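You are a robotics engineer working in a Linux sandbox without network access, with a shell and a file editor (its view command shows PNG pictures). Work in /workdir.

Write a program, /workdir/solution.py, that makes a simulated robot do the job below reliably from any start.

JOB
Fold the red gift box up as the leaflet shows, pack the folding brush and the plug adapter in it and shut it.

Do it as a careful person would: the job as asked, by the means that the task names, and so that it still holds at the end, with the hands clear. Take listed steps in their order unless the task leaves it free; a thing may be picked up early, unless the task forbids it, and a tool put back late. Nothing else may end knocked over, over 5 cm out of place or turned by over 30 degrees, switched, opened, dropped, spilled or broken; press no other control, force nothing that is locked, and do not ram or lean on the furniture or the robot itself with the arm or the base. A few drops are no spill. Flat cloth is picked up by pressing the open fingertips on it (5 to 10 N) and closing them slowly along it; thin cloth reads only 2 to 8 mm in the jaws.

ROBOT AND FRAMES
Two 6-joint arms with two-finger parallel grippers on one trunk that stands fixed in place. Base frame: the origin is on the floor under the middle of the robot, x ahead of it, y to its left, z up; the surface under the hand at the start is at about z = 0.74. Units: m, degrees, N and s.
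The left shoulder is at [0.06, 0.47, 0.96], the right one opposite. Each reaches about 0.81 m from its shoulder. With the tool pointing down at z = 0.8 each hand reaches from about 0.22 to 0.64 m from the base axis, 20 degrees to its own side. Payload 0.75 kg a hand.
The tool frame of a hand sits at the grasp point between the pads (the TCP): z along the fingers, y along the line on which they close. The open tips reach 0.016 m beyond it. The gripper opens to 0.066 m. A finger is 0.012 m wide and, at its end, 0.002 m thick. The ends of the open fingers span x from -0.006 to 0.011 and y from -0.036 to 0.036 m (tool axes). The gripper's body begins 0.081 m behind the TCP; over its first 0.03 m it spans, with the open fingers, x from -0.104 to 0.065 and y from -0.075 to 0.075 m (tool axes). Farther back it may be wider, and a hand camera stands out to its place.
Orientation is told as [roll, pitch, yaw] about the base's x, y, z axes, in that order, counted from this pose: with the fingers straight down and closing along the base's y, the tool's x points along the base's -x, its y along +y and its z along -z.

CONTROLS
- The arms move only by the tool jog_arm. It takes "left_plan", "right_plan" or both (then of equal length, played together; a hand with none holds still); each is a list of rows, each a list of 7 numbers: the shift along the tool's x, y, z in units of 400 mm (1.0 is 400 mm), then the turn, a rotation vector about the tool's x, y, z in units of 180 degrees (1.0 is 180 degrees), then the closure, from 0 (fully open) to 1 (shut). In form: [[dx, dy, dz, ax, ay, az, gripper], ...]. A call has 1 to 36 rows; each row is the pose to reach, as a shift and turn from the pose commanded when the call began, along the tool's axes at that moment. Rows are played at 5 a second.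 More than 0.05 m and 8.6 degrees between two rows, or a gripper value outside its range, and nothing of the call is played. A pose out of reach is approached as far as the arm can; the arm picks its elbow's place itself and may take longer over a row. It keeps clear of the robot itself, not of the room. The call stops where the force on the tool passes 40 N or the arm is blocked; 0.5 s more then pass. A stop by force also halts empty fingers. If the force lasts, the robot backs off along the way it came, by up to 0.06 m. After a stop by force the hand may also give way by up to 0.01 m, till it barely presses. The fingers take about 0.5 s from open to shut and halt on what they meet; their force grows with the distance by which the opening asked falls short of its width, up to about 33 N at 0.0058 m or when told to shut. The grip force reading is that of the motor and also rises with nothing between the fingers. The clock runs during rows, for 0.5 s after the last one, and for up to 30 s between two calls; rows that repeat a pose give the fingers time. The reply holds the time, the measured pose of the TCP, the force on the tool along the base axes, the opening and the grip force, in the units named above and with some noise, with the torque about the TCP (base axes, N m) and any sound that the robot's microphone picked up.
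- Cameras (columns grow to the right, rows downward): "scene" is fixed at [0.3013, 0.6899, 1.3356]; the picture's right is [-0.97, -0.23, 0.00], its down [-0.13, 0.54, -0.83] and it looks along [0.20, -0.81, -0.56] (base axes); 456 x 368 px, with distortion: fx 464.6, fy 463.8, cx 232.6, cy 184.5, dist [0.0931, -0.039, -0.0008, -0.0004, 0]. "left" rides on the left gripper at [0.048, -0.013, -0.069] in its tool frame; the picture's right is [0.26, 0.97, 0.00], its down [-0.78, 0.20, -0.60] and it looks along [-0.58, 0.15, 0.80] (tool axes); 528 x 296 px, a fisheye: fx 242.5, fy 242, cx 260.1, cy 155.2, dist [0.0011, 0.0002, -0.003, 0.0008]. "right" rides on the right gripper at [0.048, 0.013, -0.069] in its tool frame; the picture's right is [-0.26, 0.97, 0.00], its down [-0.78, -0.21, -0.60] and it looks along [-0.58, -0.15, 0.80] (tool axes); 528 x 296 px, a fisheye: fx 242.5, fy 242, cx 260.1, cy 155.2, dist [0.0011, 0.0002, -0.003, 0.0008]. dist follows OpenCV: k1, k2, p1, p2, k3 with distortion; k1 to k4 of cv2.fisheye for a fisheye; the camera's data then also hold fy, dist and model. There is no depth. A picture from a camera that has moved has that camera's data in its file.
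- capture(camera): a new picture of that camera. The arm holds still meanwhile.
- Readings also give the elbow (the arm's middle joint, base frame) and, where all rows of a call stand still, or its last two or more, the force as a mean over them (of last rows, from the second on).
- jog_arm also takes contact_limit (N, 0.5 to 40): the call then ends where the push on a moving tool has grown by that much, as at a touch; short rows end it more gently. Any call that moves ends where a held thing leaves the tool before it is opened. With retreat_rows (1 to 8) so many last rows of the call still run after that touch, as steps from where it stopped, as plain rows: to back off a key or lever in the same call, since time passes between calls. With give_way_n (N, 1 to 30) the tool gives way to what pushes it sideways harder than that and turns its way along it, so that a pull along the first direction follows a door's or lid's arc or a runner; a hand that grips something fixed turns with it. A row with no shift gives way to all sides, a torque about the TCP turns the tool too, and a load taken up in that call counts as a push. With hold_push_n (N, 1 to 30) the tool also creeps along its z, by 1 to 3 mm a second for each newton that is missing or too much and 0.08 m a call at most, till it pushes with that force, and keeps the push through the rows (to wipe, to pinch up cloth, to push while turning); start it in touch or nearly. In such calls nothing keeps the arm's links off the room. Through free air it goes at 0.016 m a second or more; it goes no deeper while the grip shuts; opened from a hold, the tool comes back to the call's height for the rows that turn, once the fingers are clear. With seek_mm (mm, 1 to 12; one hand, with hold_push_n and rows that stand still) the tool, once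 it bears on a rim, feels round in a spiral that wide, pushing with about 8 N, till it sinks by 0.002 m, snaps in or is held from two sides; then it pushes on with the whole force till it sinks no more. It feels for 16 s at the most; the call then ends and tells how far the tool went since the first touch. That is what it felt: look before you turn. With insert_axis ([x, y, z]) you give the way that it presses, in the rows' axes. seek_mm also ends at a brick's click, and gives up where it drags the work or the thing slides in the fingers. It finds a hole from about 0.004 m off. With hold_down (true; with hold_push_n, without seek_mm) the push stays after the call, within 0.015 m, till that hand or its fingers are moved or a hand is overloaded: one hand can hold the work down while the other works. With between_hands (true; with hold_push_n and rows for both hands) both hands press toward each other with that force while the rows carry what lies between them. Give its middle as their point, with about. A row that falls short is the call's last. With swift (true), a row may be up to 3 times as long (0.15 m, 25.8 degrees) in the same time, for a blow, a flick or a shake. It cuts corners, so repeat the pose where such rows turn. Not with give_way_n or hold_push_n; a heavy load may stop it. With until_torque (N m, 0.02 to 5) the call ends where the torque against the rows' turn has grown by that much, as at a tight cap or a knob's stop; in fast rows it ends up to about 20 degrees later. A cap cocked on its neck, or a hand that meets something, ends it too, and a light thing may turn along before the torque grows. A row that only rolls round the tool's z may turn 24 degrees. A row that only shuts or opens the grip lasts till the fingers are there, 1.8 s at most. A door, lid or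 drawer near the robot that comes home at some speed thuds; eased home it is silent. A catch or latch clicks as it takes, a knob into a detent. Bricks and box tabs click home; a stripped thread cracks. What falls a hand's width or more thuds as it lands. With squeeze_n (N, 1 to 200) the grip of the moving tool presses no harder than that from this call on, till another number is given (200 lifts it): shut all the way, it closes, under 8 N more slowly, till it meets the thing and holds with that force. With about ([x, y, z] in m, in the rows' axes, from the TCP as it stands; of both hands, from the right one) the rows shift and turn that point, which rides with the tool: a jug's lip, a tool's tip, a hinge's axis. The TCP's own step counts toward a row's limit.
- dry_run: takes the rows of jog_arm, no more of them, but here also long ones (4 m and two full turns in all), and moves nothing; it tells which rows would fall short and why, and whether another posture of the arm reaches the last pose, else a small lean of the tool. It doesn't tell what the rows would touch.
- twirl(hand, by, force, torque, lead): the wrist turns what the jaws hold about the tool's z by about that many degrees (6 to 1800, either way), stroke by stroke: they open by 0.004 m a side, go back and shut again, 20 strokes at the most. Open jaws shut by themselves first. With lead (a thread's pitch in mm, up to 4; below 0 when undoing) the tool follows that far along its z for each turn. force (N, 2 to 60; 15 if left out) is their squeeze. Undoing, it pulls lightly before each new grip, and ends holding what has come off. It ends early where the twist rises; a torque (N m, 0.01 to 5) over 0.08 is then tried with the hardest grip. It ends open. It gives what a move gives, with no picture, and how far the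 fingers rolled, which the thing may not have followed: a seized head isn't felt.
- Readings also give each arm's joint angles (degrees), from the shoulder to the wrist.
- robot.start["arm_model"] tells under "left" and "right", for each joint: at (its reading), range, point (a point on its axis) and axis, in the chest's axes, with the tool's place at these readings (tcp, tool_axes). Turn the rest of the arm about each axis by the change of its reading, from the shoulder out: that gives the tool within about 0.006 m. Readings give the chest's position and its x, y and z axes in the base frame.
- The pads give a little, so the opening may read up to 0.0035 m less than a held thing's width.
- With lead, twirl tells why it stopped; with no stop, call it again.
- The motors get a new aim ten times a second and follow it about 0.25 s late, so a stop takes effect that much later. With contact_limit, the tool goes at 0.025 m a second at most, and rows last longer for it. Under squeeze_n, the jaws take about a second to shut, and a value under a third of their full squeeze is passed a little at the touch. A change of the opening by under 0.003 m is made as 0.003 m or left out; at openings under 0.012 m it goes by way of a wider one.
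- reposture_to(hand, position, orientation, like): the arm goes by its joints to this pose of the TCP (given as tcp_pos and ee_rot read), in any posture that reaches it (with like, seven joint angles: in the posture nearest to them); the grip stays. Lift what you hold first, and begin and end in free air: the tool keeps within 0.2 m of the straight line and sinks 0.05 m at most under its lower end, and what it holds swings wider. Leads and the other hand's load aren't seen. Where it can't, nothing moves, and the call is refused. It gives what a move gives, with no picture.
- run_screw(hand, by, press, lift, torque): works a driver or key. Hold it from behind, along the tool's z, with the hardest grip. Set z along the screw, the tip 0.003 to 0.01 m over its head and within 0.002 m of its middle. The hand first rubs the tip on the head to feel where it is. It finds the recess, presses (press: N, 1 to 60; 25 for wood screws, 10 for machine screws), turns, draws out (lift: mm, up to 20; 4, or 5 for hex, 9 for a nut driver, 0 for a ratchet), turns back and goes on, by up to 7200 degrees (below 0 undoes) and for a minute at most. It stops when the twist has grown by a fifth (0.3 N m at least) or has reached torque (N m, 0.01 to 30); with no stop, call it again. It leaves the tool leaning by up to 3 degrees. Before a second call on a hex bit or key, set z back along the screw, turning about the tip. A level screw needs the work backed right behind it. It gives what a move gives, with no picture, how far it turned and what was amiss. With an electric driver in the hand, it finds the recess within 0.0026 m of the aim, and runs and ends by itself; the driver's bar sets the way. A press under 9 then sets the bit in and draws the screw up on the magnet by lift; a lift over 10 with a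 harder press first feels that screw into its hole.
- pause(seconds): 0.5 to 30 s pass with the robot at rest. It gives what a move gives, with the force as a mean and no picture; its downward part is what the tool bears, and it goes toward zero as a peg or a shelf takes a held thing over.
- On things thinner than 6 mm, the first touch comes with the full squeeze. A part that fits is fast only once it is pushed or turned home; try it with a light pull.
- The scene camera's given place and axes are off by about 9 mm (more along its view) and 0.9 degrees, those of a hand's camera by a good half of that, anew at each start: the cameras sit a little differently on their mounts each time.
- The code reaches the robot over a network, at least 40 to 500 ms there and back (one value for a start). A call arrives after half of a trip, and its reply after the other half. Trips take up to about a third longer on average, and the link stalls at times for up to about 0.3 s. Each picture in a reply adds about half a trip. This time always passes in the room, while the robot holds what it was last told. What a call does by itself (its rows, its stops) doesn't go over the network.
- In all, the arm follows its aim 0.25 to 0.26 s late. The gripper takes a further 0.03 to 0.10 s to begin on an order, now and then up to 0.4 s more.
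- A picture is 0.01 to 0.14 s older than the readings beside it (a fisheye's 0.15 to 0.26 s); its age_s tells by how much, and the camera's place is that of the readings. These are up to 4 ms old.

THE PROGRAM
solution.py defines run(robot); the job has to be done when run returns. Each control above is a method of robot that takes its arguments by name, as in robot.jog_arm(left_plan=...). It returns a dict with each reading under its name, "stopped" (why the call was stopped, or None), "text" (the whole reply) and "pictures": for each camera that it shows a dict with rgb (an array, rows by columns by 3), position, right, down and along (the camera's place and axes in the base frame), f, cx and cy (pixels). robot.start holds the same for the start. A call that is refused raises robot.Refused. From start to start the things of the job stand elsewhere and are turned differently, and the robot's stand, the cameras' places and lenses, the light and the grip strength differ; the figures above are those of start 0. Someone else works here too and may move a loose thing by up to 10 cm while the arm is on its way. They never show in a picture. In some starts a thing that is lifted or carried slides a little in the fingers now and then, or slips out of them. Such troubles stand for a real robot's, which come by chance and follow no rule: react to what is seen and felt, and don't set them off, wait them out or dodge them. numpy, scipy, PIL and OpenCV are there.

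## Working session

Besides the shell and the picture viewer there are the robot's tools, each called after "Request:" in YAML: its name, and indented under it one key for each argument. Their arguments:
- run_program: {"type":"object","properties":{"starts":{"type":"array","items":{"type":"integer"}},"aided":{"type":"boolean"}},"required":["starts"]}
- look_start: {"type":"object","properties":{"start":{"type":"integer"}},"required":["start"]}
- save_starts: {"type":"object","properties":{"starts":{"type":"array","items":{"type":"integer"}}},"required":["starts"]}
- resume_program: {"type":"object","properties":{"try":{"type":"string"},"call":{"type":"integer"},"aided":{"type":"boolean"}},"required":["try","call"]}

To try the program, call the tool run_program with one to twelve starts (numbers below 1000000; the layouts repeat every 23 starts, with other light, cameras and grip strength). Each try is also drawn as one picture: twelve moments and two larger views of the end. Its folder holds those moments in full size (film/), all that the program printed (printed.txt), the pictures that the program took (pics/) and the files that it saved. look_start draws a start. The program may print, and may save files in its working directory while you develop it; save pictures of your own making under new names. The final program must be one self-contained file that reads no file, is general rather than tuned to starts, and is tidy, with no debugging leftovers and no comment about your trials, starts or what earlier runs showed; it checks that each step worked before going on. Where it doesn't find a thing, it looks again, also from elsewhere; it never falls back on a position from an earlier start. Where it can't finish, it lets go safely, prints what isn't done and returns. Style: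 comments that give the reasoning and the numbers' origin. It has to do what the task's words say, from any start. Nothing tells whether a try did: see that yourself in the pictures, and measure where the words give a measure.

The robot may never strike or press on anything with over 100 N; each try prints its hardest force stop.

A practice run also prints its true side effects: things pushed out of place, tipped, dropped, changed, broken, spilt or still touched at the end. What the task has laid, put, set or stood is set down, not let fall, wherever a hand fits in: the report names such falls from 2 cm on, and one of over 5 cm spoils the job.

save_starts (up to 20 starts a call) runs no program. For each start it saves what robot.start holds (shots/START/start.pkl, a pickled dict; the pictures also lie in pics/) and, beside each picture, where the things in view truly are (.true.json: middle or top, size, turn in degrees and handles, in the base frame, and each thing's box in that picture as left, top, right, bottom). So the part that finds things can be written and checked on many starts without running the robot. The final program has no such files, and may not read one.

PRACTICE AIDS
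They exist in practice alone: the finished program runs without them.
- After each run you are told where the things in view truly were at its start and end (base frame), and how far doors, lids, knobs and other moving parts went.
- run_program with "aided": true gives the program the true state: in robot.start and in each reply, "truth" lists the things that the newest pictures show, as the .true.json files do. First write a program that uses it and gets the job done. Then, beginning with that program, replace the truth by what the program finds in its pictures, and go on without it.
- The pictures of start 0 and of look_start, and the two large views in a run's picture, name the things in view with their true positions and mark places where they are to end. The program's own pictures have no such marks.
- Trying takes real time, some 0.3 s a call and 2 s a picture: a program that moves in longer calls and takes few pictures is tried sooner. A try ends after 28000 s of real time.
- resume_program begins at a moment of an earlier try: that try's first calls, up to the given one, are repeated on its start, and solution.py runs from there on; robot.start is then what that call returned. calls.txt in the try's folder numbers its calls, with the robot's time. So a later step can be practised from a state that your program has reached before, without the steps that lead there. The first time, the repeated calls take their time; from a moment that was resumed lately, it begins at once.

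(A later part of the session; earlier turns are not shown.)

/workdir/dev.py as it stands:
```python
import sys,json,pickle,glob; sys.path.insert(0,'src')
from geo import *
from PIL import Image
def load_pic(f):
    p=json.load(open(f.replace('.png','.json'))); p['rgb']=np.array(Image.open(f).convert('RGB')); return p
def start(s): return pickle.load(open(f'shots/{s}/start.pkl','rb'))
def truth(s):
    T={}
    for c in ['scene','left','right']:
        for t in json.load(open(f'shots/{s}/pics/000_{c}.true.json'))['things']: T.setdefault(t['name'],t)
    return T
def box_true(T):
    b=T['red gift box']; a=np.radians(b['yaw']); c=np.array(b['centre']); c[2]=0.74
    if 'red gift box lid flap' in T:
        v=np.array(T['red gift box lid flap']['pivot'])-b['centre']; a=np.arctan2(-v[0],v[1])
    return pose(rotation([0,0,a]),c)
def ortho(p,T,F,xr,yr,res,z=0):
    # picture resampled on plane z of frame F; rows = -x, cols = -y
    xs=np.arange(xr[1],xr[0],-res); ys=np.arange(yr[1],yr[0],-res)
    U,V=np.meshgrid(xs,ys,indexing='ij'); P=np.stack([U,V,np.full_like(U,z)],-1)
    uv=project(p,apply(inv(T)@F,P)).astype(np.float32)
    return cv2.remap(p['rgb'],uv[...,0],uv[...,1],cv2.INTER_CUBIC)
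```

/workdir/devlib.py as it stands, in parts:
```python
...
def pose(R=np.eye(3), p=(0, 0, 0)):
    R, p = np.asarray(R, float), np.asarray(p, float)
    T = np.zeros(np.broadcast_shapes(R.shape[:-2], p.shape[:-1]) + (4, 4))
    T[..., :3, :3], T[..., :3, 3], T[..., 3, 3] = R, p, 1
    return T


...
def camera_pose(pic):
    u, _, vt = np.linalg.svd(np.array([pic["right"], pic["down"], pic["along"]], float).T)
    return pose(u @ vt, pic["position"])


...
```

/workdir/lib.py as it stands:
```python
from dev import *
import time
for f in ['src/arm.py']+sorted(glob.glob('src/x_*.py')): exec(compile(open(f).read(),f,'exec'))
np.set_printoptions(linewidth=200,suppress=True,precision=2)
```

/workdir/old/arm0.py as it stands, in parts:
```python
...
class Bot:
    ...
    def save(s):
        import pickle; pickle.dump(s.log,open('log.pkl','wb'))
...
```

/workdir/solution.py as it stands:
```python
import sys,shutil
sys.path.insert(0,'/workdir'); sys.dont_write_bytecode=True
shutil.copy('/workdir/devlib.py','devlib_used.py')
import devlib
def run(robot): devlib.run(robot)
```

View /workdir/runs/063_start8/film.png

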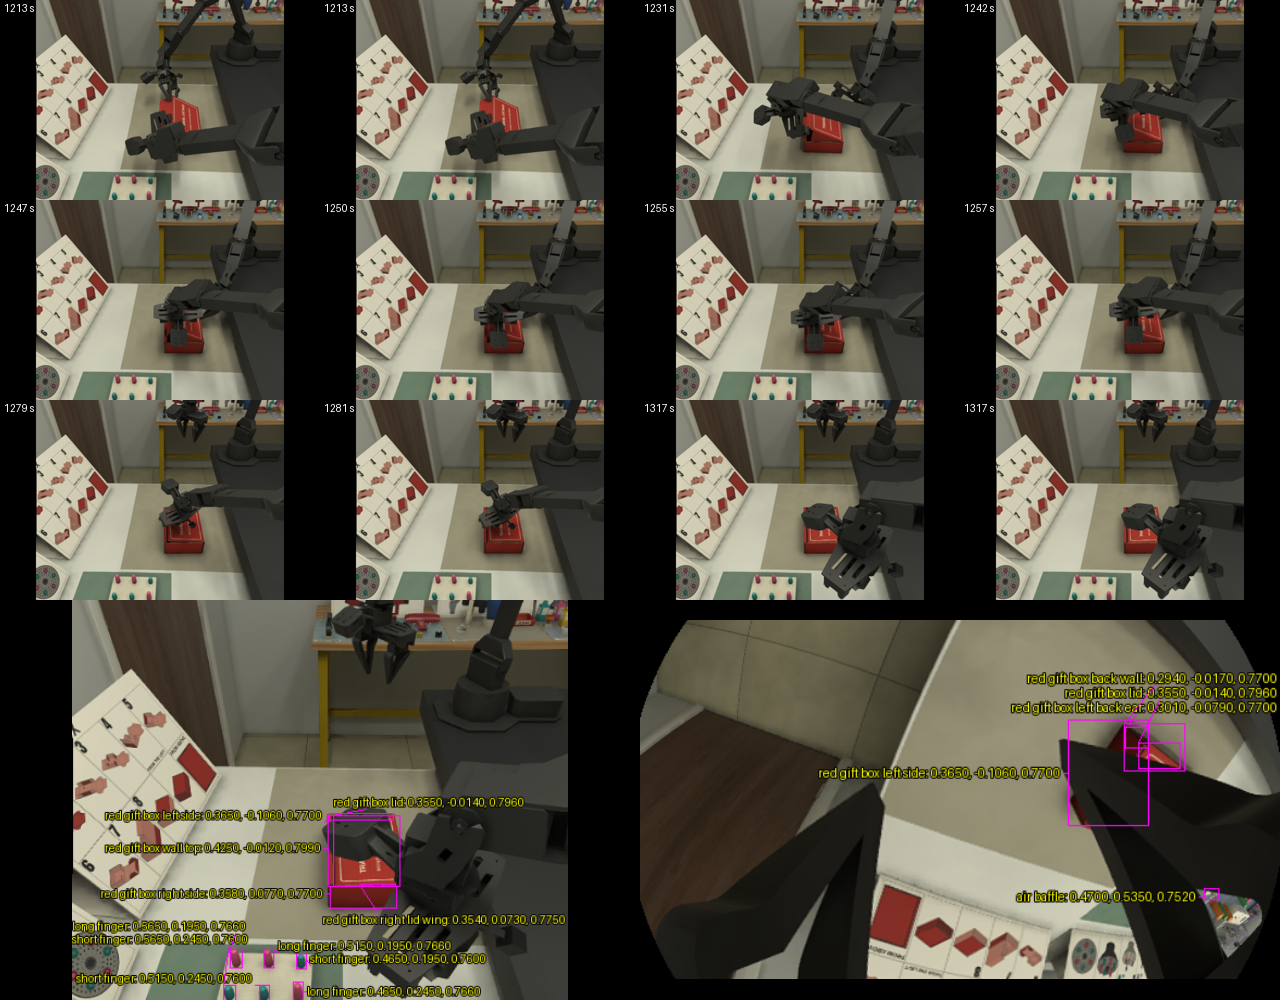

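```bash
cd /workdir && cat old/cal5.py; sed -n '/^def body/,$p' runs/005_start8/solution.py | head -5; ls runs | head -70 | tr '\n' ' '; cat runs/005_start8/solution.py | tail -40; cat t.py
```

```text
from dev import *
from scipy.optimize import least_squares
exec(open('src/arm.py').read())
out=pickle.load(open('cal1.pkl','rb')); np.set_printoptions(linewidth=200,suppress=True,precision=2); C={}
for s,D in out.items():
  for h in('left','right'):
    a=Arm(h,start(s)); d=[x for x in D if x['h']==h]
    for x in d: x['q']=a.ik(x['cam']@inv(a.mount),x['q'],False,-.1)[0]
    def res(v):
        r=[]
        for x in d:
            Dl=inv(x['true'])@a.camera(x,v); c=np.array([0,0,.13]); r+=list((app(Dl,c)-c)*1000)+list(logR(Dl[:3,:3])*200)
        return np.r_[r,v/np.array([.01]*3+[.005]*3+[.02]*3+[.05]*3+[.01]*3+[.005]*3)*.7]
    v=least_squares(res,np.zeros(18),loss='cauchy').x; C[s,h]=v
    print(s,h,np.degrees(v[:3]),v[3:6]*1e3,np.degrees(v[6:12]),np.degrees(v[12:15]),v[15:]*1e3)
pickle.dump(C,open('cal5.pkl','wb'))
003_start0 004_start8 005_start14 005_start3 005_start8 006_start3 006_start8 007_start8 008_start8 009_start8 010_start8 011_start8 012_start8 013_start8 014_start8 015_start8 016_start8 017_start8 018_start8 019_start8 020_start8 021_start8 022_start8 023_start8 024_start8 025_start8 026_start8 027_start8 028_start8 029_start8 030_start8 031_start8 032_start8 033_start8 034_start8 035_start8 036_start8 037_start8 038_start8 039_start8 040_start8 041_start8 042_start8 043_start8 044_start8 045_start8 046_start8 047_start8 048_start8 049_start8 050_start8 051_start8 052_start8 053_start8 054_start8 055_start8 056_start8 057_start8 058_start8 059_start8 060_start8 061_start8 062_start8 063_start8     k=b.kin[h]; best=None
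    for q5 in (0,2,-2):
        d=T[:3,3]-k.pt[1]; q=np.array([np.arctan2(d[1],d[0])*np.sign(k.ax[0][2]),0.6,1.2,0,1.2,q5])
        q,e=k.ik(T,q)
        if e<1e-3 and abs(q[3])<2.2 and q[2]>0.2: return q
def travel(b,h,T,g=None,hold=0,q1=None):
    k=b.kin[h]; q0,_=k.ik(b.cmd[h],b.q(h)); q1=seed(b,h,T) if q1 is None else q1
    if q1 is None: raise RuntimeError('no ik %s'%T[:3,3])
    n=int(np.abs(q1-q0).max()/0.02)+2; way=[];last=b.cmd[h]; Ts=[k.fk(q0+(q1-q0)*t) for t in np.linspace(0,1,n)]
    for i in range(1,n):
        d,a=gap(last,Ts[i])
        if d>0.035 or a>8: last=Ts[i-1]; way.append(last)
    return b.go(h,*way,T,g=g,step=0.045,turn=8.5,hold=hold)
def true_box(b):
    T={t['name']:t for t in b.r['truth']}; t=T['red gift box']; a=np.radians(t['yaw']); c=np.array(t['centre']); c[2]=0.74
    return pose(rotv([0,0,a]),c)
def run(robot):
    b=Bot(robot); F=true_box(b); rng=np.random.default_rng(int(F[0,3]*1000))
    cam={h:inv(b.read(h))@cam_pose(b.r['pictures'][h]) for h in b.kin}
    try:
        home={'left':down([0.35,0.5,1.0]),'right':down([0.35,-0.5,1.0])}
        for h in home: travel(b,h,home[h])
        for h in home:
            L=[]
            while len(L)<24:
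                p=app(F,[rng.uniform(-.15,.18),rng.uniform(-.2,.25),rng.uniform(.06,.2)])
                d=p-b.kin[h].pt[1]; az=np.degrees(np.arctan2(d[1],d[0]))
                T=down(p,az+rng.uniform(-100,100),rng.uniform(-10,50),rng.uniform(-180,180))
                q=seed(b,h,T)
                if q is None or clearance(T)<0.04 or p[0]>0.5 or q[2]<0.35 or p[1]>0.12: continue
                c=app(inv(T@cam[h])@F,[[0,0.03,0]])[0]
                if unit(c)[2]<0.93 or c[1]>0.15*c[2]: continue
                L.append((T,q))
            q=b.q(h)
            while L:
                i=int(np.argmin([np.abs(x[1]-q).sum() for x in L])); T,q1=L.pop(i)
                if min(clearance(b.kin[h].fk(q+(q1-q)*t)) for t in np.linspace(0,1,15))<0.03: continue
                q=q1; travel(b,h,T,hold=3,q1=q); b.shot(h)
            b.go(h,pose(b.cmd[h][:3,:3],b.cmd[h][:3,3]+[0,0,.05])); travel(b,h,home[h])
    finally: b.save()
from lib import *
import itertools
def grasp(c,yaw,lean,roll,spin,gap):
    # item frame x = long axis
    return pose(p=[c[0],c[1],TABLE])@turn(2,yaw)@move(0,0,8)@turn(1,lean)@turn(0,roll)@turn(2,spin)@DOWN@move(-3,0,-12)
for s in range(23):
    st=start(s); T=truth(s); arms=[Arm(h,st) for h in('left','right')]; row=''
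    for n,dy in(('folding brush',0),('plug adapter',90)):
        if n not in T: row+=' '+n+' unseen'; continue
        t=T[n]; out=[]
        for a in arms:
            for lean,roll,spin in itertools.product(range(-55,56,5),(-12,-6,0,6,12),(0,180)):
                G=grasp(t['centre'],t['yaw']+dy,lean,roll,spin,60)
                if apply(G,HULL/1000)[:,2].min()<TABLE+.012: continue
                sl=a.slack(a.ik(np.array([G,move(0,0,40)@G@move(0,0,-20)])))
                if sl>8: out.append((abs(lean)+2*abs(roll),a.hand[0],lean,roll,spin,int(sl)))
        row+='  %s (%.2f %.2f) %s'%(n[:4],*t['centre'][:2],sorted(out)[:1])
    print(s,row)
```

```bash
cd /workdir && ls runs/*/ck_* | tr '\n' ' '; for r in 029 034 037 040; do echo "== $r"; sed -n '/^def body/,$p' runs/${r}_start8/devlib_used.py; done
```

```text
runs/007_start8/ck_sync_2.pkl runs/008_start8/ck_sync_2.pkl runs/009_start8/ck_side_31.pkl runs/010_start8/ck_side_24.pkl runs/012_start8/ck_side_20.pkl runs/013_start8/ck_side_45.pkl runs/014_start8/ck_side_51.pkl runs/016_start8/ck_drag_11.pkl runs/018_start8/ck_drag_16.pkl runs/018_start8/ck_sideL_44.pkl runs/019_start8/ck_earsF_101.pkl runs/019_start8/ck_sideR_70.pkl runs/020_start8/ck_earsF_118.pkl runs/021_start8/ck_earsB_190.pkl runs/022_start8/ck_front_236.pkl runs/022_start8/ck_inner_217.pkl runs/023_start8/ck_rolled_243.pkl runs/026_start8/ck_front_223.pkl runs/029_start8/ck_earsB_217.pkl runs/030_start8/ck_front_248.pkl runs/030_start8/ck_rolled_276.pkl runs/030_start8/ck_squeezed_272.pkl runs/031_start8/ck_rolled_281.pkl runs/033_start8/ck_front_253.pkl runs/033_start8/ck_rimpinch_242.pkl runs/034_start8/ck_front_258.pkl runs/034_start8/ck_rimpinch_247.pkl runs/035_start8/ck_rolled_278.pkl runs/035_start8/ck_squeezed_274.pkl runs/036_start8/ck_down_270.pkl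 runs/036_start8/ck_rolled_283.pkl runs/036_start8/ck_squeezed_278.pkl runs/037_start8/ck_down_272.pkl runs/038_start8/ck_pressed_292.pkl runs/038_start8/ck_rolled_281.pkl runs/039_start8/ck_pressed_303.pkl runs/040_start8/ck_closed_277.pkl runs/040_start8/ck_rolled_286.pkl runs/041_start8/ck_moved_299.pkl runs/042_start8/ck_curlL_354.pkl runs/042_start8/ck_moved_310.pkl runs/042_start8/ck_wingL_342.pkl runs/043_start8/ck_flap_399.pkl runs/043_start8/ck_wingL_336.pkl runs/043_start8/ck_wingR_379.pkl runs/046_start8/ck_back_429.pkl runs/046_start8/ck_flap_411.pkl runs/047_start8/ck_packed_464.pkl runs/049_start8/ck_turned_489.pkl runs/050_start8/ck_turned_488.pkl runs/050_start8/ck_wingsin_509.pkl runs/051_start8/ck_lid_511.pkl runs/051_start8/ck_lidheld_501.pkl runs/051_start8/ck_reflap_477.pkl runs/052_start8/ck_free_550.pkl runs/052_start8/ck_turned_523.pkl runs/052_start8/ck_wingsin_544.pkl runs/055_start8/ck_flap_414.pkl runs/055_start8/ck_wingL_335.pkl runs/055_start8/ck_wingR_382.pkl runs/056_start8/ck_back_432.pkl runs/056_start8/ck_lid_494.pkl runs/056_start8/ck_packed_467.pkl runs/056_start8/ck_turned_506.pkl runs/057_start8/ck_lid_494.pkl runs/057_start8/ck_turned_506.pkl runs/059_start8/ck_in_524.pkl runs/059_start8/ck_lid_492.pkl runs/059_start8/ck_turned_504.pkl runs/060_start8/ck_in_523.pkl runs/060_start8/ck_lid_492.pkl runs/060_start8/ck_turned_503.pkl runs/062_start8/ck_stop_530.pkl runs/062_start8/ck_tucked_546.pkl runs/063_start8/ck_stop_533.pkl runs/063_start8/ck_tucked_551.pkl == 029
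def body(b,resumed):
    L,R=b.arms
    hold(b,L,(0,190),25); b.picture()
    overbend(b,R,'sideL'); b.picture(); overbend(b,R,'sideR',goal=153); b.picture(R); away(b,L)
    drag(b,R,(0,-20),(.355,-.09,0),10); b.picture(R)
    hold(b,L,(0,200),20)
    ear(b,R,'earFL'); b.picture(R); ear(b,R,'earFR'); b.picture(R); b.picture(); away(b,L)
    drag(b,R,(0,0),(.35,-.06,0),15); b.picture(R)
    hold(b,R,(0,-150),20)
    ear(b,L,'earBL'); b.picture(L); away(b,L)
    drag(b,R,(0,0),(.29,-.03,0),15); b.picture(R)
    hold(b,R,(0,-150),20)
    ear(b,L,'earBR'); b.picture(L); away(b,L)
    drag(b,R,(0,0),(.33,-.08,0),15); b.picture(R); b.picture(); b.tell(R)
    b.mark('earsB')
== 034
def body(b,resumed):
    L,R=b.arms
    b.go(R,move(0,0,100)@R.goal)
    k=ratchet_rim(b,R); b.mark('rimpinch')
    B=b.true; G=R.now; H=hinge(B,'front')@move(0,0,-1.5); p=apply(inv(H),apply(G,mm(3,0,16)))
    def P(f):
        tip=apply(H@turn(1,-f),p); T=H@turn(1,-f*0.12)@inv(H)@G; T[:3,3]+=tip-apply(T,mm(3,0,16)); return T
    Th=find_hold(b,L,np.array([P(f) for f in (0,30,60,75,92)]+[move(0,0,70)@P(60)]),3,[(x,y) for x in(-30,0,30) for y in (10,25)])
    hold_at(b,L,Th)
    b.go(R,*[P(f) for f in np.linspace(0,90,22)],hold=25); b.tell(R,'raised')
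    b.go(R,*[P(f) for f in np.linspace(90,60,8)]); b.go(R,R.goal,gap=50,hold=5,squeeze_n=200); b.go(R,move(0,0,75)@R.goal); b.tell(R,'off'); b.picture(); b.mark('front')
== 037
def body(b,resumed):
    L,R=b.arms
    b.picture(R); B=b.true; k=dict(spin=-1); print(brief(B))
    keys=[(39,30,7,28,30),(80,40,7,28,20),(82,66,10,28,10),(84,83,15,25,4),(86,90,25,14,3),(88,95,35,0,3),(88,95,50,0,4),(88,95,64,0,4)]
    T,g=cup(B,keys[:1]*2,**k); b.go(R,move(0,-20,45)@T[0],gap=g[0]); b.go(R,move(0,-10,0)@T[0])
    for j in range(len(keys)-1):
        T,g=cup(B,keys[j:j+2],n=6,s=(44,44,44,45,47,49,50)[j],**k); b.play(R,R.ik(T),gap=g,hold=2,push=3*(j>1)); b.tell(R,str(keys[j+1]))
        print(apply(inv(B.F)@T[-1],mm(3,g[-1]/2,16))*1000,g[-1])
        if j==2: b.go(L,L.goal@move(0,0,-40)); away(b,L)
    def Q(y,z,gap): return straddle(B.F@move(0,y,z)@turn(2,-90),0,gap,**k)
    b.go(R,Q(-41,6,31),gap=31,step=.003,push=3,hold=2); b.tell(R,'down'); b.mark('down')
    for gap in (25,20,16,12.5):
        b.go(R,Q(-69.5+gap,6,gap),gap=gap,step=.004,hold=3); b.tell(R,'gap')
    shut(b,R,R.goal,0,12); b.tell(R,'squeezed'); b.mark('squeezed')
    b.go(R,R.goal,gap=14,hold=6,squeeze_n=200); b.tell(R,'eased')
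    b.go(R,R.goal,gap=64,hold=6,squeeze_n=200); b.go(R,move(0,0,110)@R.goal); b.tell(R,'off'); b.picture(R); b.picture(); b.mark('rolled')
== 040
def body(b,resumed):
    L,R=b.arms; B=b.true.copy(x=.3348,y=-.0589,yaw=-.6); k=dict(spin=-1)
    def Q(y,z,gap): return straddle(B.F@move(0,y,z)@turn(2,-90),0,gap,**k)
    b.go(R,Q(-41,9,31))
    for gap in (25,20,16,12.5):
        try: b.go(R,Q(-69.5+gap,9,gap),gap=gap,step=.004,hold=3)
        except Trouble as e: print(e)
        b.tell(R,'gap')
    b.mark('closed')
    shut(b,R,R.goal,0,6); b.tell(R,'squeezed'); G=R.goal
    for d,f in((2,5),(4,10),(5,15),(5,22)):
        b.go(R,move(0,0,-d)@G,push=f,step=.002,hold=3); b.tell(R,'down')
    b.go(R,R.goal,gap=64,hold=6,squeeze_n=200); b.tell(R,'eased')
    b.go(R,move(0,0,80)@R.goal); b.tell(R,'off'); b.picture(R); b.mark('rolled')
```

```bash
cd /workdir && for r in 034 037 040; do echo "== $r"; cat runs/${r}_start8/printed.txt | cut -c1-200; done
```

```text
== 034
best [(23.62114061557167, {'spin': -1}), (23.048921867315105, {'spin': 1})]
222 down r tip [   3.  -158.8    5.2] off [-0.   0.4  1.2] 0.2 F [1.6 0.8 3.7] gap 65.5 (0.3298 -0.0783 -0.4) 
223 slid r tip [   2.5 -154.4    5.6] off [-1.8  8.   1.6] 1.1 F [-3.4 -3.6  2.5] gap 65.5 (0.3292 -0.0620 -0.6) 
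[-15.5  -1.7   1.6]
224 eased r tip [   2.9 -154.6    5. ] off [-1.1  0.1  1. ] 0.2 F [-4.4 -4.9  5.3] gap 65.5 (0.3292 -0.0618 -0.5) 
226 press r tip [   2.9 -154.3    1.7] off [-1.1  0.7  0.2] 0.1 F [-3.2 -2.  17.5] gap 65.5 (0.3292 -0.0618 -0.5) 
227 grip r tip [   2.9 -154.2    1.7] off [-1.   1.   0.2] 0.1 F [-1.6 -0.8 14.8] gap 65.0 (0.3292 -0.0618 -0.5) 
229 rolled r tip [   3.2 -145.2   26.9] off [ 0.1  0.9 -0.9] 0.7 F [-5.3 -8.9 16.7] gap 58.1 (0.3294 -0.0600 -0.3) inner=14
231 back r tip [   2.9 -159.6    3.7] off [ 1.2 -0.2  0.7] 0.3 F [3.2 3.1 3.1] gap 66.0 (0.3302 -0.0570 -0.0) 
233 grip r tip [   3.3 -155.     3.7] off [ 1.2 -0.9  0.7] 0.4 F [-1.1 -3.4 13.2] gap 56.9 (0.3298 -0.0590 -0.0) 
235 rolled r tip [   3.1 -143.6   25.6] off [1.3 1.  1. ] 0.9 F [-5.5 -9.  19.6] gap 55.2 (0.3301 -0.0589 -0.0) inner=18
237 back r tip [   1.7 -158.4    3.7] off [0.6 0.8 0.7] 0.2 F [3.3 4.3 3.6] gap 66.0 (0.3298 -0.0571 0.3) inner=5
239 grip r tip [   1.8 -150.5    3.9] off [ 2.7 -5.8  0.9] 0.8 F [-1.5 -6.8 17.2] gap 52.3 (0.3327 -0.0518 0.1) inner=5
241 rolled r tip [   1.3 -141.    22.9] off [0.8 4.9 0.1] 1.1 F [-3.7 -5.6 17.5] gap 47.3 (0.3331 -0.0560 -0.6) inner=23
243 back r tip [  -0.7 -158.2    3.6] off [-0.5  2.7  0.6] 0.2 F [3.5 5.5 1.3] gap 66.0 (0.3327 -0.0553 -0.2) inner=9
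247 grip r tip [  -0.5 -127.4    3.7] off [0.6 4.8 0.7] 0.5 F [-1.  -0.1  8.5] gap 5.0 (0.3347 -0.0590 -0.6) inner=20
MARK rimpinch 247
holds [(9, 5, 80, (30, 25), 15, -110, 180), (8, 4, 56, (0, 25), 25, -90, 180), (8, 2, 56, (-30, 10), 25, -90, 180), (8, -7, 56, (30, 25), 25, -70, 180), (7, 1, 56, (30, 10), 25, -90, 180), (7, 7, 56, 
252 hold l tip [27.4 22.4  3.1] off [-1.6 -0.2 -0.6] 0.4 F [ 2.1 -3.7 12.7] gap 10.3 (0.3347 -0.0592 -0.7) inner=19
254 raised r tip [ -0.3 -68.8  61.6] off [ 0.3 -4.2 -0.9] 0.9 F [-4.5 -8.4  0.9] gap 2.9 (0.3348 -0.0589 -0.7) front=88 inner=4
257 off r tip [  0.1 -95.8 130. ] off [ 0.6 -0.7 -0.4] 0.3 F [-0.9 -1.  -3. ] gap 49.7 (0.3348 -0.0589 -0.7) front=49 inner=7
MARK front 258
== 037
(0.3348 -0.0589 -0.6) front=49 rim=30 inner=7
262 (80, 40, 7, 28, 20) r tip [  4.1 -76.4  85.5] off [ 1.  -2.2 -0.1] 0.5 F [-3.4 -4.8  1.4] gap 59.5 (0.3348 -0.0589 -0.7) front=79 rim=39 inner=11
[  0.  -47.6  99.7] 60.097457532394984
263 (82, 66, 10, 28, 10) r tip [  4.6 -56.1  66.4] off [1.4 0.4 1.9] 0.2 F [-3.9 -3.8  3.8] gap 62.9 (0.3348 -0.0589 -0.7) front=84 rim=57 inner=17
[  0.  -28.3  79.5] 64.0
264 (84, 83, 15, 25, 4) r tip [  4.5 -48.7  47.3] off [ 1.4 -0.1  0.1] 0.2 F [-3.2 -3.6  3.6] gap 60.0 (0.3348 -0.0589 -0.7) front=86 rim=77 inner=20
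[  0.  -21.6  59.7] 59.468295164817995
268 (86, 90, 25, 14, 3) r tip [  4.3 -47.3  37.3] off [ 1.1 -0.8 -0.3] 0.4 F [-3.4 -4.9  3.6] gap 54.2 (0.3348 -0.0594 -0.7) front=89 rim=92 inner=21 earFR=91 earFL=91
[  0.  -20.9  44.1] 53.734119829379786
269 (88, 95, 35, 0, 3) r tip [  4.7 -45.5  31.4] off [1.5 0.5 1.1] 0.4 F [-2.9 -4.7  4.9] gap 48.2 (0.3347 -0.0606 -0.7) front=90 rim=98 inner=27 earFR=92 earFL=92
[  0.  -23.5  30.3] 48.471160449062644
270 (88, 95, 50, 0, 4) r tip [  4.3 -48.6  21.3] off [1.1 1.9 1.4] 0.6 F [0.9 2.7 5.2] gap 42.0 (0.3348 -0.0601 -0.7) front=90 rim=98 inner=40 earFR=91 earFL=91
[  0.  -30.8  19.9] 41.83281975778845
271 (88, 95, 64, 0, 4) r tip [  3.6 -54.2  14. ] off [0.3 1.4 1.4] 0.3 F [0.4 2.  5.4] gap 30.5 (0.3344 -0.0599 -0.6) front=90 rim=98 inner=57
[  0.  -40.6  12.7] 31.811509715853717
272 down r tip [  3.8 -54.3   5.7] off [ 0.4 -1.2 -0.3] 0.4 F [0.9 1.  5.1] gap 30.7 (0.3344 -0.0624 -0.6) front=90 rim=98 inner=60
MARK down 272
273 gap r tip [  3.9 -56.1   5.5] off [ 0.5 -1.  -0.5] 0.2 F [2.3 3.6 4.2] gap 26.9 (0.3344 -0.0609 -0.6) front=89 rim=95 inner=66
274 gap r tip [  3.9 -58.6   5.8] off [ 0.3 -0.1 -0.2] 0.3 F [ 3.6  5.5 -3.4] gap 22.1 (0.3342 -0.0600 -0.5) front=89 rim=83 inner=83
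Traceback (most recent call last):
  File "/workdir/devlib.py", line 519, in run
    try: body(b,robot.start['time_s']>0.5)
         ~~~~^^^^^^^^^^^^^^^^^^^^^^^^^^^^^
  File "/workdir/devlib.py", line 673, in body
    b.go(R,Q(-69.5+gap,6,gap),gap=gap,step=.004,hold=3); b.tell(R,'gap')
    ~~~~^^^^^^^^^^^^^^^^^^^^^^^^^^^^^^^^^^^^^^^^^^^^^^^
  File "/workdir/devlib.py", line 306, in go
    self.play(arm, joints[1:], **how)
    ~~~~~~~~~^^^^^^^^^^^^^^^^^^^^^^^^
  File "/workdir/devlib.py", line 299, in play
    raise Trouble(f"the {arm.hand} arm was stopped: {reply['stopped']}")
devlib.Trouble: the right arm was stopped: stopped in row 4 (right hand): the held thing left the tool; the commanded pose is now the measured one
== 040
the right arm was stopped: stopped in row 3 (right hand): the held thing left the tool; the commanded pose is now the measured one
274 gap r tip [  4.3 -58.2  10.9] off [0. 0. 0.] 0.0 F [ 2.8  4.6 -1.8] gap 23.5 (0.3349 -0.0577 -0.6) front=89 rim=85 inner=80
the right arm was stopped: stopped in row 4 (right hand): the held thing left the tool; the commanded pose is now the measured one
275 gap r tip [  4.6 -60.8  17.7] off [0. 0. 0.] 0.0 F [ 2.7  4.  -3.2] gap 20.4 (0.3364 -0.0534 -0.6) front=89 rim=75 inner=96
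276 gap r tip [  4.8 -64.1  14.9] off [3.5 2.4 5.9] 1.1 F [0.4 1.3 2.2] gap 15.8 (0.3367 -0.0536 -0.6) front=90 rim=70 inner=108
277 gap r tip [  5.6 -63.4  17. ] off [4.2 5.  8. ] 1.4 F [ 3.6  5.2 -3.1] gap 12.7 (0.3367 -0.0535 -0.7) front=90 rim=70 inner=108
MARK closed 277
279 squeezed r tip [  5.2 -65.   17.9] off [3.3 3.5 8.9] 1.3 F [2.7 3.4 0.1] gap 8.6 (0.3362 -0.0534 -0.7) front=90 rim=70 inner=110
280 down r tip [  5.4 -64.9  16.7] off [3.3 3.2 9.7] 1.3 F [-1.  -1.2 10.4] gap 8.6 (0.3360 -0.0538 -0.7) front=90 rim=71 inner=109
    281 SOUND heard: click, click
281 down r tip [  5.2 -64.7  15.4] off [ 3.1  3.4 10.4] 1.3 F [-1.5 -1.5 17.2] gap 8.6 (0.3360 -0.0537 -0.7) front=90 rim=81 inner=100
282 down r tip [  5.2 -64.7  11.6] off [3.2 3.3 7.6] 1.1 F [-1.5 -1.3 18.9] gap 8.9 (0.3360 -0.0539 -0.7) front=90 rim=81 inner=100
283 down r tip [  5.2 -64.7   8.1] off [3.1 3.3 4.1] 1.1 F [ 2.   3.8 18.4] gap 8.9 (0.3360 -0.0539 -0.7) front=90 rim=81 inner=100
284 eased r tip [  5.  -71.6   6.5] off [ 2.7 -2.4  2.5] 0.4 F [-1.9 -3.5  0.5] gap 63.8 (0.3358 -0.0529 -0.7) front=90 rim=81 inner=98
285 off r tip [  7.8 -68.3  91.9] off [5.5 0.7 7.8] 1.2 F [-0.1 -1.  -3.8] gap 63.8 (0.3358 -0.0529 -0.7) front=90 rim=81 inner=98
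MARK rolled 286
```

```bash
cd /workdir && cat > t2.py <<'E'
from lib import *
ims=[]
for s in range(23):
    st=start(s); p=st['pictures']['scene']; T=truth(s)
    im=ortho(p,camera_pose(p),pose(p=[0,0,TABLE]),(0.05,0.8),(-.55,.55),.0042)
    cv2.putText(im,str(s),(2,14),0,.5,(0,255,255),1)
    for x in(.2,.4,.6):
        for y in(-.4,-.2,0,.2,.4): cv2.circle(im,(int((.55-y)/.0042),int((.8-x)/.0042)),1,(0,0,255),-1)
    ims.append(im)
    b=T['red gift box']
    print(s,b['centre'][:2],b['yaw'],[(n[:5],t['centre'][:2]) for n,t in T.items() if 'gift' not in n and n not in('folding brush','plug adapter')][:3])
ims+= [ims[0]*0]*2
Image.fromarray(np.vstack([np.hstack(ims[i:i+5]) for i in range(0,25,5)])).save('v/a.png')
E
python3 t2.py
```

```text
0 [0.3, -0.108] -17.0 [('short', [0.465, 0.195]), ('long ', [0.465, 0.245])]
1 [0.361, -0.077] -28.0 [('lamp ', [0.487, 0.735]), ('heat ', [0.487, 0.796]), ('air b', [0.52, 0.635])]
2 [0.346, -0.166] -4.0 [('lamp ', [0.437, 0.635]), ('mediu', [0.509, 0.634]), ('small', [0.509, 0.696])]
3 [0.337, -0.035] -11.0 [('lamp ', [0.487, 0.685]), ('small', [0.487, 0.809]), ('heat ', [0.487, 0.746])]
4 [0.329, -0.018] 37.0 []
5 [0.402, 0.045] 35.0 [('short', [0.515, 0.245]), ('long ', [0.515, 0.295])]
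6 [0.349, -0.023] -34.0 [('short', [0.515, 0.295]), ('long ', [0.565, 0.295])]
7 [0.305, -0.032] -29.0 [('short', [0.465, 0.245]), ('long ', [0.515, 0.245])]
8 [0.355, -0.144] 2.0 [('short', [0.465, 0.195])]
9 [0.32, -0.137] -17.0 []
10 [0.38, -0.289] -18.0 [('lamp ', [0.437, 0.585]), ('mediu', [0.509, 0.584]), ('heat ', [0.437, 0.646])]
11 [0.302, -0.042] -10.0 [('lamp ', [0.437, 0.685]), ('mediu', [0.509, 0.684]), ('small', [0.437, 0.809])]
12 [0.303, -0.046] 10.0 [('short', [0.465, 0.245]), ('long ', [0.465, 0.295])]
13 [0.382, -0.111] 7.0 [('lamp ', [0.437, 0.635]), ('small', [0.437, 0.759]), ('mediu', [0.509, 0.634])]
14 [0.338, -0.085] -4.0 [('lamp ', [0.487, 0.685]), ('heat ', [0.487, 0.747]), ('small', [0.487, 0.809])]
15 [0.376, -0.085] 27.0 [('short', [0.515, 0.295]), ('long ', [0.565, 0.295])]
16 [0.324, -0.165] -3.0 [('short', [0.465, 0.195])]
17 [0.411, 0.047] 20.0 [('short', [0.515, 0.295]), ('long ', [0.515, 0.345])]
18 [0.351, -0.144] 21.0 [('short', [0.465, 0.145]), ('long ', [0.465, 0.195])]
19 [0.427, -0.163] 29.0 [('lamp ', [0.487, 0.635]), ('small', [0.487, 0.759]), ('heat ', [0.487, 0.696])]
20 [0.329, 0.0] -11.0 [('lamp ', [0.487, 0.735]), ('heat ', [0.487, 0.796]), ('small', [0.487, 0.859])]
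21 [0.293, -0.144] -26.0 []
22 [0.357, -0.088] 37.0 []
```

View /workdir/v/a.png

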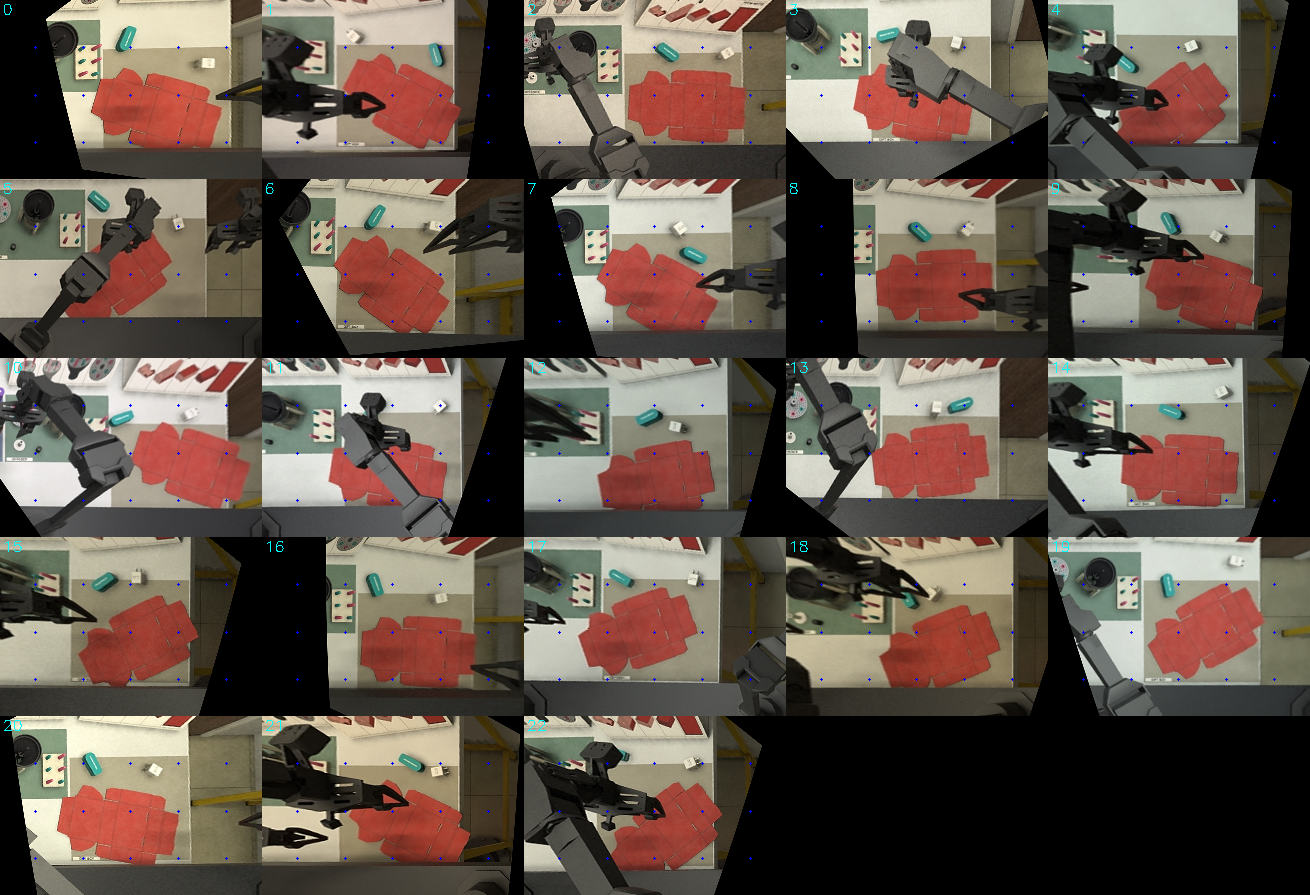

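```bash
cd /workdir && cat runs/029_start8/printed.txt | cut -c1-170 | head -42; echo; cat runs/055_start8/printed.txt | sed 's/front.[0-9]* rim.[0-9]* inner.[0-9]* //' | cut -c1-170 | head -40
```

```text
75 hold l tip [  3.3 183.9   7. ] off [-0.9  0.4  0.2] 0.1 F [-2.   3.1  8.9] gap 40.1 (0.3763 -0.1380 3.0) sideR=70 sideL~75
best [(36.94154500308712, {'spin': 1}), (30.925365938786747, {'spin': -1})]
82 135 r tip [-40.9   4.7  36. ] off [-1.4  1.6  0.2] 0.5 F [-6.7 -4.5  2.9] gap 40.8 (0.3764 -0.1382 3.0) sideR=70 sideL=133
83 pressed r tip [-31.9   3.9  26.1] off [ 5.7 -0.4  0.5] 0.9 F [-9.9 -2.6 15. ] gap 41.3 (0.3830 -0.1377 4.5) sideR=70 sideL=150 earFL=-32 earBL=-32
85 off r tip [-93.    5.9  76.1] off [-1.1  0.3 -0.4] 0.4 F [-0.9 -0.4 -2.7] gap 40.6 (0.3831 -0.1377 4.5) sideR~70 earFL=-13 earBL=-13
best [(40.17862522132387, {'spin': 1}), (38.780574372723564, {'spin': -1})]
92 135 r tip [45.3 -5.6 38.8] off [ 5.3 -2.9  3. ] 0.8 F [ 8.2  3.9 -1.1] gap 40.8 (0.3826 -0.1379 4.4) sideR=127 earFL~-13 earBL=-13
93 pressed r tip [29.6 -3.9 25.9] off [-2.8 -1.5  1.7] 0.7 F [ 5.7 -2.3 16.7] gap 41.0 (0.3810 -0.1383 4.0) sideR=152 earFR=-38 earBR=-38 earFL~-13 earBL=-13
95 off r tip [86.8 -2.4 75.9] off [-0.5 -0.5 -0.6] 0.2 F [-1.3  0.6 -3.8] gap 40.6 (0.3811 -0.1383 4.0) earFR=-16 earBR=-16 earFL~-13 earBL=-13
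105 dragged r tip [ 2.7 -8.9  5.5] off [-1.5  2.2  1. ] 0.3 F [-2.1 -7.4 11. ] gap 65.8 (0.3573 -0.0933 1.7) earFR=-16 earBR=-16 earFL=-13 earBL=-13
112 hold l tip [  3.5 194.    6.5] off [-0.4 -0.8  0.4] 0.3 F [-0.2  0.7  7.8] gap 40.1 (0.3567 -0.0944 1.4) earFR=-16 earBR=-16 earFL=-13 earBL~-13
best [(14.849665587445285, {'spin': 1}), (-99.0, {'spin': -1})]
117 around r tip [-103.1 -103.4   43.6] off [-0.2 -0.3  0.6] 0.2 F [ 2.  -0.   2.7] gap 25.9 (0.3566 -0.0944 1.4) earFR~-16 earBR~-16 earFL=-13 earBL=-13
118 pinched r tip [-103.5 -104.5   42. ] off [-0.7 -1.3 -1. ] 0.1 F [ 0.8 -0.3  3.6] gap 2.4 (0.3566 -0.0944 1.3) earFR~-16 earBR~-16 earFL=-14 earBL=-13
119 up r tip [-103.5 -104.6   42. ] off [-1.3 -1.4 -1.1] 0.2 F [-1.6 -2.7  3.1] gap 2.4 (0.3566 -0.0944 1.3) earFR~-16 earBR~-16 earFL=-14 earBL=-13
120 turned r tip [-57.6 -86.   43.5] off [-0.2 -2.3 -1.2] 0.4 F [-4.4 -4.7  1.1] gap 2.4 (0.3566 -0.0944 1.3) earFR~-16 earBR~-16 earFL=59 earBL=-13
121 turned r tip [-53.9 -51.3  44. ] off [ 0.5 -2.1 -0.8] 0.5 F [-3.9 -6.1  1.1] gap 2.4 (0.3566 -0.0944 1.3) earFR~-16 earBR~-16 earFL=109 earBL=-13
123 turned r tip [-71.1 -29.4  43.5] off [ 1.2 -1.6 -0.7] 0.6 F [-2.  -5.3  1.9] gap 2.4 (0.3565 -0.0944 1.3) earFR~-16 earBR=-16 earFL=149 earBL=-13
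124 back r tip [-51.4 -64.2  44.5] off [ 0.5 -0.9 -0.5] 0.3 F [ 4.7  4.3 -2.8] gap 2.4 (0.3566 -0.0944 1.3) earFR~-16 earBR~-16 earBL=-13
126 off r tip [-51.3 -63.9  79.7] off [ 0.6 -0.7 -0.2] 0.3 F [-0.2  0.4 -4.4] gap 20.4 (0.3566 -0.0944 1.3) earFR~-16 earBR~-16 earBL=-13
best [(48.50543236684466, {'spin': 1}), (-99.0, {'spin': -1})]
132 around r tip [102.8 -96.4  43.6] off [-0.1  0.4  0.6] 0.3 F [0.4 0.7 0.7] gap 26.4 (0.3566 -0.0944 1.4) earFR=-16 earBR~-16 earBL=-13
133 pinched r tip [102.8 -96.9  42.5] off [-0.1  0.  -0.5] 0.2 F [ 0.1 -0.2  3. ] gap 2.2 (0.3566 -0.0944 1.4) earFR=-16 earBR~-16 earBL=-13
134 up r tip [102.7 -97.   42.6] off [ 0.2 -0.1 -0.5] 0.2 F [1.7 0.7 1.3] gap 2.2 (0.3566 -0.0944 1.4) earFR=-16 earBR~-16 earBL=-13
135 turned r tip [ 64.5 -81.8  44. ] off [ 1.7 -1.1 -0.6] 0.2 F [ 5.4  2.6 -2.2] gap 2.2 (0.3566 -0.0944 1.3) earFR=60 earBR~-16 earBL=-13
136 turned r tip [ 61.8 -53.4  43.9] off [ 1.3 -2.3 -0.7] 0.1 F [-5.3 -5.5  2. ] gap 2.2 (0.3563 -0.0945 1.3) earFR=110 earBR~-16 earBL=-13
138 turned r tip [ 76.9 -35.9  43.5] off [ 1.3 -2.9 -0.6] 0.3 F [-6.1 -6.5  3. ] gap 2.2 (0.3565 -0.0944 1.3) earFR=151 earBR=-16 earBL=-13
139 back r tip [ 60.1 -64.3  44.4] off [ 2.3 -1.  -0.3] 0.5 F [ 6.1  4.7 -1.7] gap 2.2 (0.3568 -0.0944 1.4) earBR~-16 earBL=-13
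141 off r tip [ 59.2 -64.5  78.9] off [ 1.5 -1.3 -0.8] 0.2 F [ 0.8 -0.  -3.9] gap 20.2 (0.3568 -0.0944 1.4) earBR~-16 earBL=-13
152 dragged r tip [ 3.1 11.9  6.3] off [-1.4  1.6  1. ] 0.3 F [-2.4 -8.   9.4] gap 65.5 (0.3512 -0.0636 0.9) earBR=-16 earBL~-13
160 hold r tip [   5.2 -143.9    6.7] off [-0.5  1.2  0.6] 0.1 F [-0.7 -1.2  9.6] gap 39.6 (0.3516 -0.0630 1.1) earBR=-16 earBL=-13
best [(3.806201828263418, {'spin': -1}), (2.6492207501384097, {'spin': 1})]
164 around l tip [-103.5  102.8   43.6] off [-1.1 -0.3  0.5] 0.3 F [ 0.7 -1.2  1.5] gap 25.9 (0.3515 -0.0629 1.1) earBR~-16 earBL=-13
165 pinched l tip [-102.3  102.8   42.9] off [ 0.  -0.2 -0.2] 0.4 F [ 0.7 -0.9  3.7] gap 2.4 (0.3515 -0.0629 1.1) earBR~-16 earBL=-13
166 up l tip [-102.3  102.8   42.8] off [-0.1 -0.2 -0.3] 0.4 F [ 2.3 -1.5  5.7] gap 2.4 (0.3515 -0.0629 1.1) earBR~-16 earBL=-13
167 turned l tip [-57.   84.4  44.6] off [ 0.5  0.7 -0.2] 0.4 F [-4.8  6.2  2. ] gap 2.4 (0.3515 -0.0630 1.1) earBR=-16 earBL=59
168 turned l tip [-53.3  50.3  44.2] off [ 1.2  1.1 -0.6] 0.6 F [-3.4  9.5  2. ] gap 2.2 (0.3515 -0.0630 1.1) earBR=-16 earBL=109
170 turned l tip [-71.1  28.9  43.8] off [ 1.3  1.  -0.4] 0.3 F [-2.9  8.8  2. ] gap 2.4 (0.3515 -0.0630 1.1) earBR=-16 earBL=150
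171 back l tip [-51.2  63.4  44.3] off [ 0.7  0.2 -0.6] 0.2 F [ 5.3 -8.3 -2.1] gap 2.2 (0.3515 -0.0630 1.1) earBR=-16
173 off l tip [-50.8  63.4  80.1] off [1.  0.3 0.2] 0.2 F [-0.6  0.8 -3.9] gap 20.2 (0.3515 -0.0630 1.1) earBR=-16
183 dragged r tip [-15.   14.5   6.3] off [-11.7   3.    1. ] 1.4 F [-0.1 -0.8  0.5] gap 65.5 (0.2977 -0.0346 -3.3) earBR=-16
191 hold r tip [   5.  -142.8    6.7] off [0.  0.2 0.6] 0.3 F [0.7 0.5 8.6] gap 39.6 (0.2973 -0.0350 -3.2) earBR=-16

best [(21.114857818195787, {'spin': -1}), (15.56503283285053, {'spin': 1})]
315 press l tip [-112.6  198.7    1.6] off [-0.6 -0.4  0.2] 0.2 F [ 1.7 -0.4 17. ] gap 65.8 (0.3908 -0.1464 3.4) front=90 rim=81 inner~98
318 grip l tip [-107.9  199.3    1.4] off [-2.3 -0.5 -0.3] 0.8 F [-4.2  5.2 16.7] gap 52.8 (0.3876 -0.1463 3.9) front=90 rim=81 inner~98
319 rolled l tip [-99.4 199.   21.1] off [-1.8 -0.9 -0.3] 1.7 F [-6.   6.8 21.4] gap 49.2 (0.3878 -0.1464 4.0) wingL=52
321 back l tip [-115.3  198.8    3.4] off [-0.5 -0.7  0.4] 0.4 F [ 2.7 -6.8  3.2] gap 66.0 (0.3899 -0.1463 3.8) wingL=26
323 grip l tip [-105.4  199.     2.7] off [-3.2 -0.  -0.3] 0.7 F [-3.7  3.2 18.5] gap 46.1 (0.3895 -0.1448 4.3) wingL=26
324 rolled l tip [-97.2 198.6  18.5] off [-0.9 -0.7 -0.6] 1.3 F [-8.6 10.9 22.6] gap 41.0 (0.3899 -0.1452 4.3) wingL=74
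326 back l tip [-118.1  198.8    3.2] off [ 0.6 -0.6  0.2] 0.5 F [ 2.9 -6.6  2.5] gap 66.0 (0.3931 -0.1464 3.6) wingL=41
329 grip l tip [-86.4 198.4   2.9] off [ 8.2 -0.8 -0.1] 0.6 F [ 1.7 -1.1 12.5] gap 2.9 (0.3907 -0.1472 3.2) wingL=84
331 root l tip [-87.9 198.6   8.8] off [ 0.5 -1.6  1. ] 0.9 F [-1.6  0.6  4. ] gap 9.6 (0.3933 -0.1474 3.5) wingL=118 UP1,1
334 off l tip [-105.5  198.1   72.6] off [-0.4 -1.1 -0.4] 0.3 F [-1.   0.2 -3. ] gap 49.7 (0.3919 -0.1465 3.4) wingL=68
MARK wingL 335
best [(38.08450695953341, {'spin': -1}), (30.844292013646427, {'spin': 1})]
344 carried r tip [  1.6 -65.1  24.7] off [-0.1  0.4 -0.3] 0.2 F [ 4.9  3.4 -3.6] gap 8.9 (0.3463 -0.1475 2.9) wingL=68 UP1,0
best [(16.730857792397295, {'spin': 1}), (-99.0, {'spin': -1})]
354 press l tip [111.4 198.6   1.5] off [-0.8 -0.4  0.2] 0.5 F [ 1.4 -2.6 18.5] gap 65.0 (0.3462 -0.1476 2.9) wingL=68
356 grip l tip [108.  198.9   1.8] off [-0.7 -0.2  0.1] 0.4 F [ 4.6 -4.6  7.6] gap 57.1 (0.3478 -0.1474 2.7) wingL=68
357 rolled l tip [ 86.4 199.9   4.8] off [-11.    2.5 -18. ] 2.2 F [ 0.5 -2.4  7. ] gap 0.7 (0.3502 -0.1444 2.1) wingR=6 wingL=68
359 back l tip [119.3 199.9   3.4] off [4.2 2.8 0.4] 0.4 F [-4.   5.3 10. ] gap 65.8 (0.3478 -0.1454 2.7) wingR=6 wingL=68
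361 grip l tip [112.  199.8   3.4] off [3.5 4.1 0.4] 0.6 F [ 7.6 -6.1  7.1] gap 49.2 (0.3457 -0.1451 3.2) wingR=6 wingL=68
362 rolled l tip [105.1 199.5  20.3] off [0.9 3.9 0.1] 1.1 F [-1.6  3.3 21.9] gap 45.8 (0.3450 -0.1450 3.3) wingR=50 wingL=68
364 back l tip [122.3 198.3   3.3] off [2.  2.5 0.3] 0.3 F [-6.3  6.7 11.8] gap 66.0 (0.3444 -0.1453 3.3) wingR=22 wingL=68
366 grip l tip [110.4 198.4   3.5] off [4.8 5.2 0.5] 0.7 F [ 4.  -2.1  7.6] gap 43.7 (0.3408 -0.1451 4.6) wingR=22 wingL=68
367 rolled l tip [102.9 197.5  18.8] off [-3.5 -0.2  0.5] 1.4 F [-3.8  4.5 22.9] gap 41.8 (0.3437 -0.1487 4.1) wingR=67 wingL=68
369 back l tip [121.4 195.7   3.1] off [-2.9 -1.8  0.1] 0.4 F [-7.1  6.8 11.5] gap 66.0 (0.3423 -0.1483 3.8) wingR=32 wingL=68
371 grip l tip [107.  196.8   3.2] off [2.  3.6 0.2] 0.5 F [1.1 0.6 8.2] gap 38.2 (0.3378 -0.1461 5.1) wingR=35 wingL=68
372 rolled l tip [ 99.7 195.9  16. ] off [-6.5 -3.1 -0.3] 1.1 F [-3.4  1.7 20.1] gap 33.6 (0.3397 -0.1492 3.4) wingR=85 wingL=68
374 back l tip [120.5 195.1   3. ] off [-4.8 -4.3 -0. ] 0.6 F [-5.3  4.4 10. ] gap 66.0 (0.3393 -0.1491 3.2) wingR=47 wingL=68
377 grip l tip [ 88.3 195.6   3.2] off [-8.5 -1.1  0.2] 0.8 F [-1.1 -0.6 10. ] gap 2.6 (0.3378 -0.1454 2.7) wingR=86 wingL=68
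378 root l tip [ 88.9 195.    6.4] off [-1.5 -0.8 -1.5] 0.4 F [ 1.3 -2.1  4.5] gap 7.7 (0.3427 -0.1448 3.0) wingR=122 wingL=68
381 off l tip [106.4 195.2  72.6] off [ 0.5  0.4 -0.4] 0.1 F [-1.5 -0.  -2.8] gap 50.4 (0.3444 -0.1435 2.9) wingR=70 wingL=68
MARK wingR 382
best [(33.808134651572516, {'spin': -1}), (33.26536682106754, {'spin': 1})]
391 carried r tip [  2.2 -65.   24.9] off [ 0.  -0.4 -0.1] 0.1 F [-4.6 -4.9  0.8] gap 8.9 (0.3308 -0.0582 7.8) wingR=70 wingL~68
best [(23.63530314730577, {'spin': 1}), (23.191410081525266, {'spin': -1})]
401 press l tip [  0.2 270.5   2.4] off [-0.7  0.   0.9] 0.3 F [ 1.2 -0.2 20.1] gap 64.3 (0.3303 -0.0578 7.7) wingR=70 wingL=68
403 grip l tip [  0.  268.3   2.3] off [-0.7  0.3  0.6] 0.5 F [-2.8  5.6 17.9] gap 55.0 (0.3303 -0.0568 7.7) wingR=70 wingL=68
404 rolled l tip [ -0.  259.2  21.8] off [-1.  -2.3 -0.4] 1.1 F [-5.4 10.3 24.3] gap 50.4 (0.3308 -0.0567 7.9) flap=52 wingR=70 wingL=68
406 back l tip [  0.1 274.8   3.4] off [ 0.2 -1.8  0.4] 0.3 F [ 1.7 -5.6  2.1] gap 66.0 (0.3322 -0.0579 7.9) flap=26 wingR=70 wingL=68
408 grip l tip [  0.5 266.    3.2] off [0.6 1.2 0.2] 0.4 F [-2.9  6.6 18.8] gap 47.5 (0.3333 -0.0571 8.2) flap=27 wingR=70 wingL=68
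```

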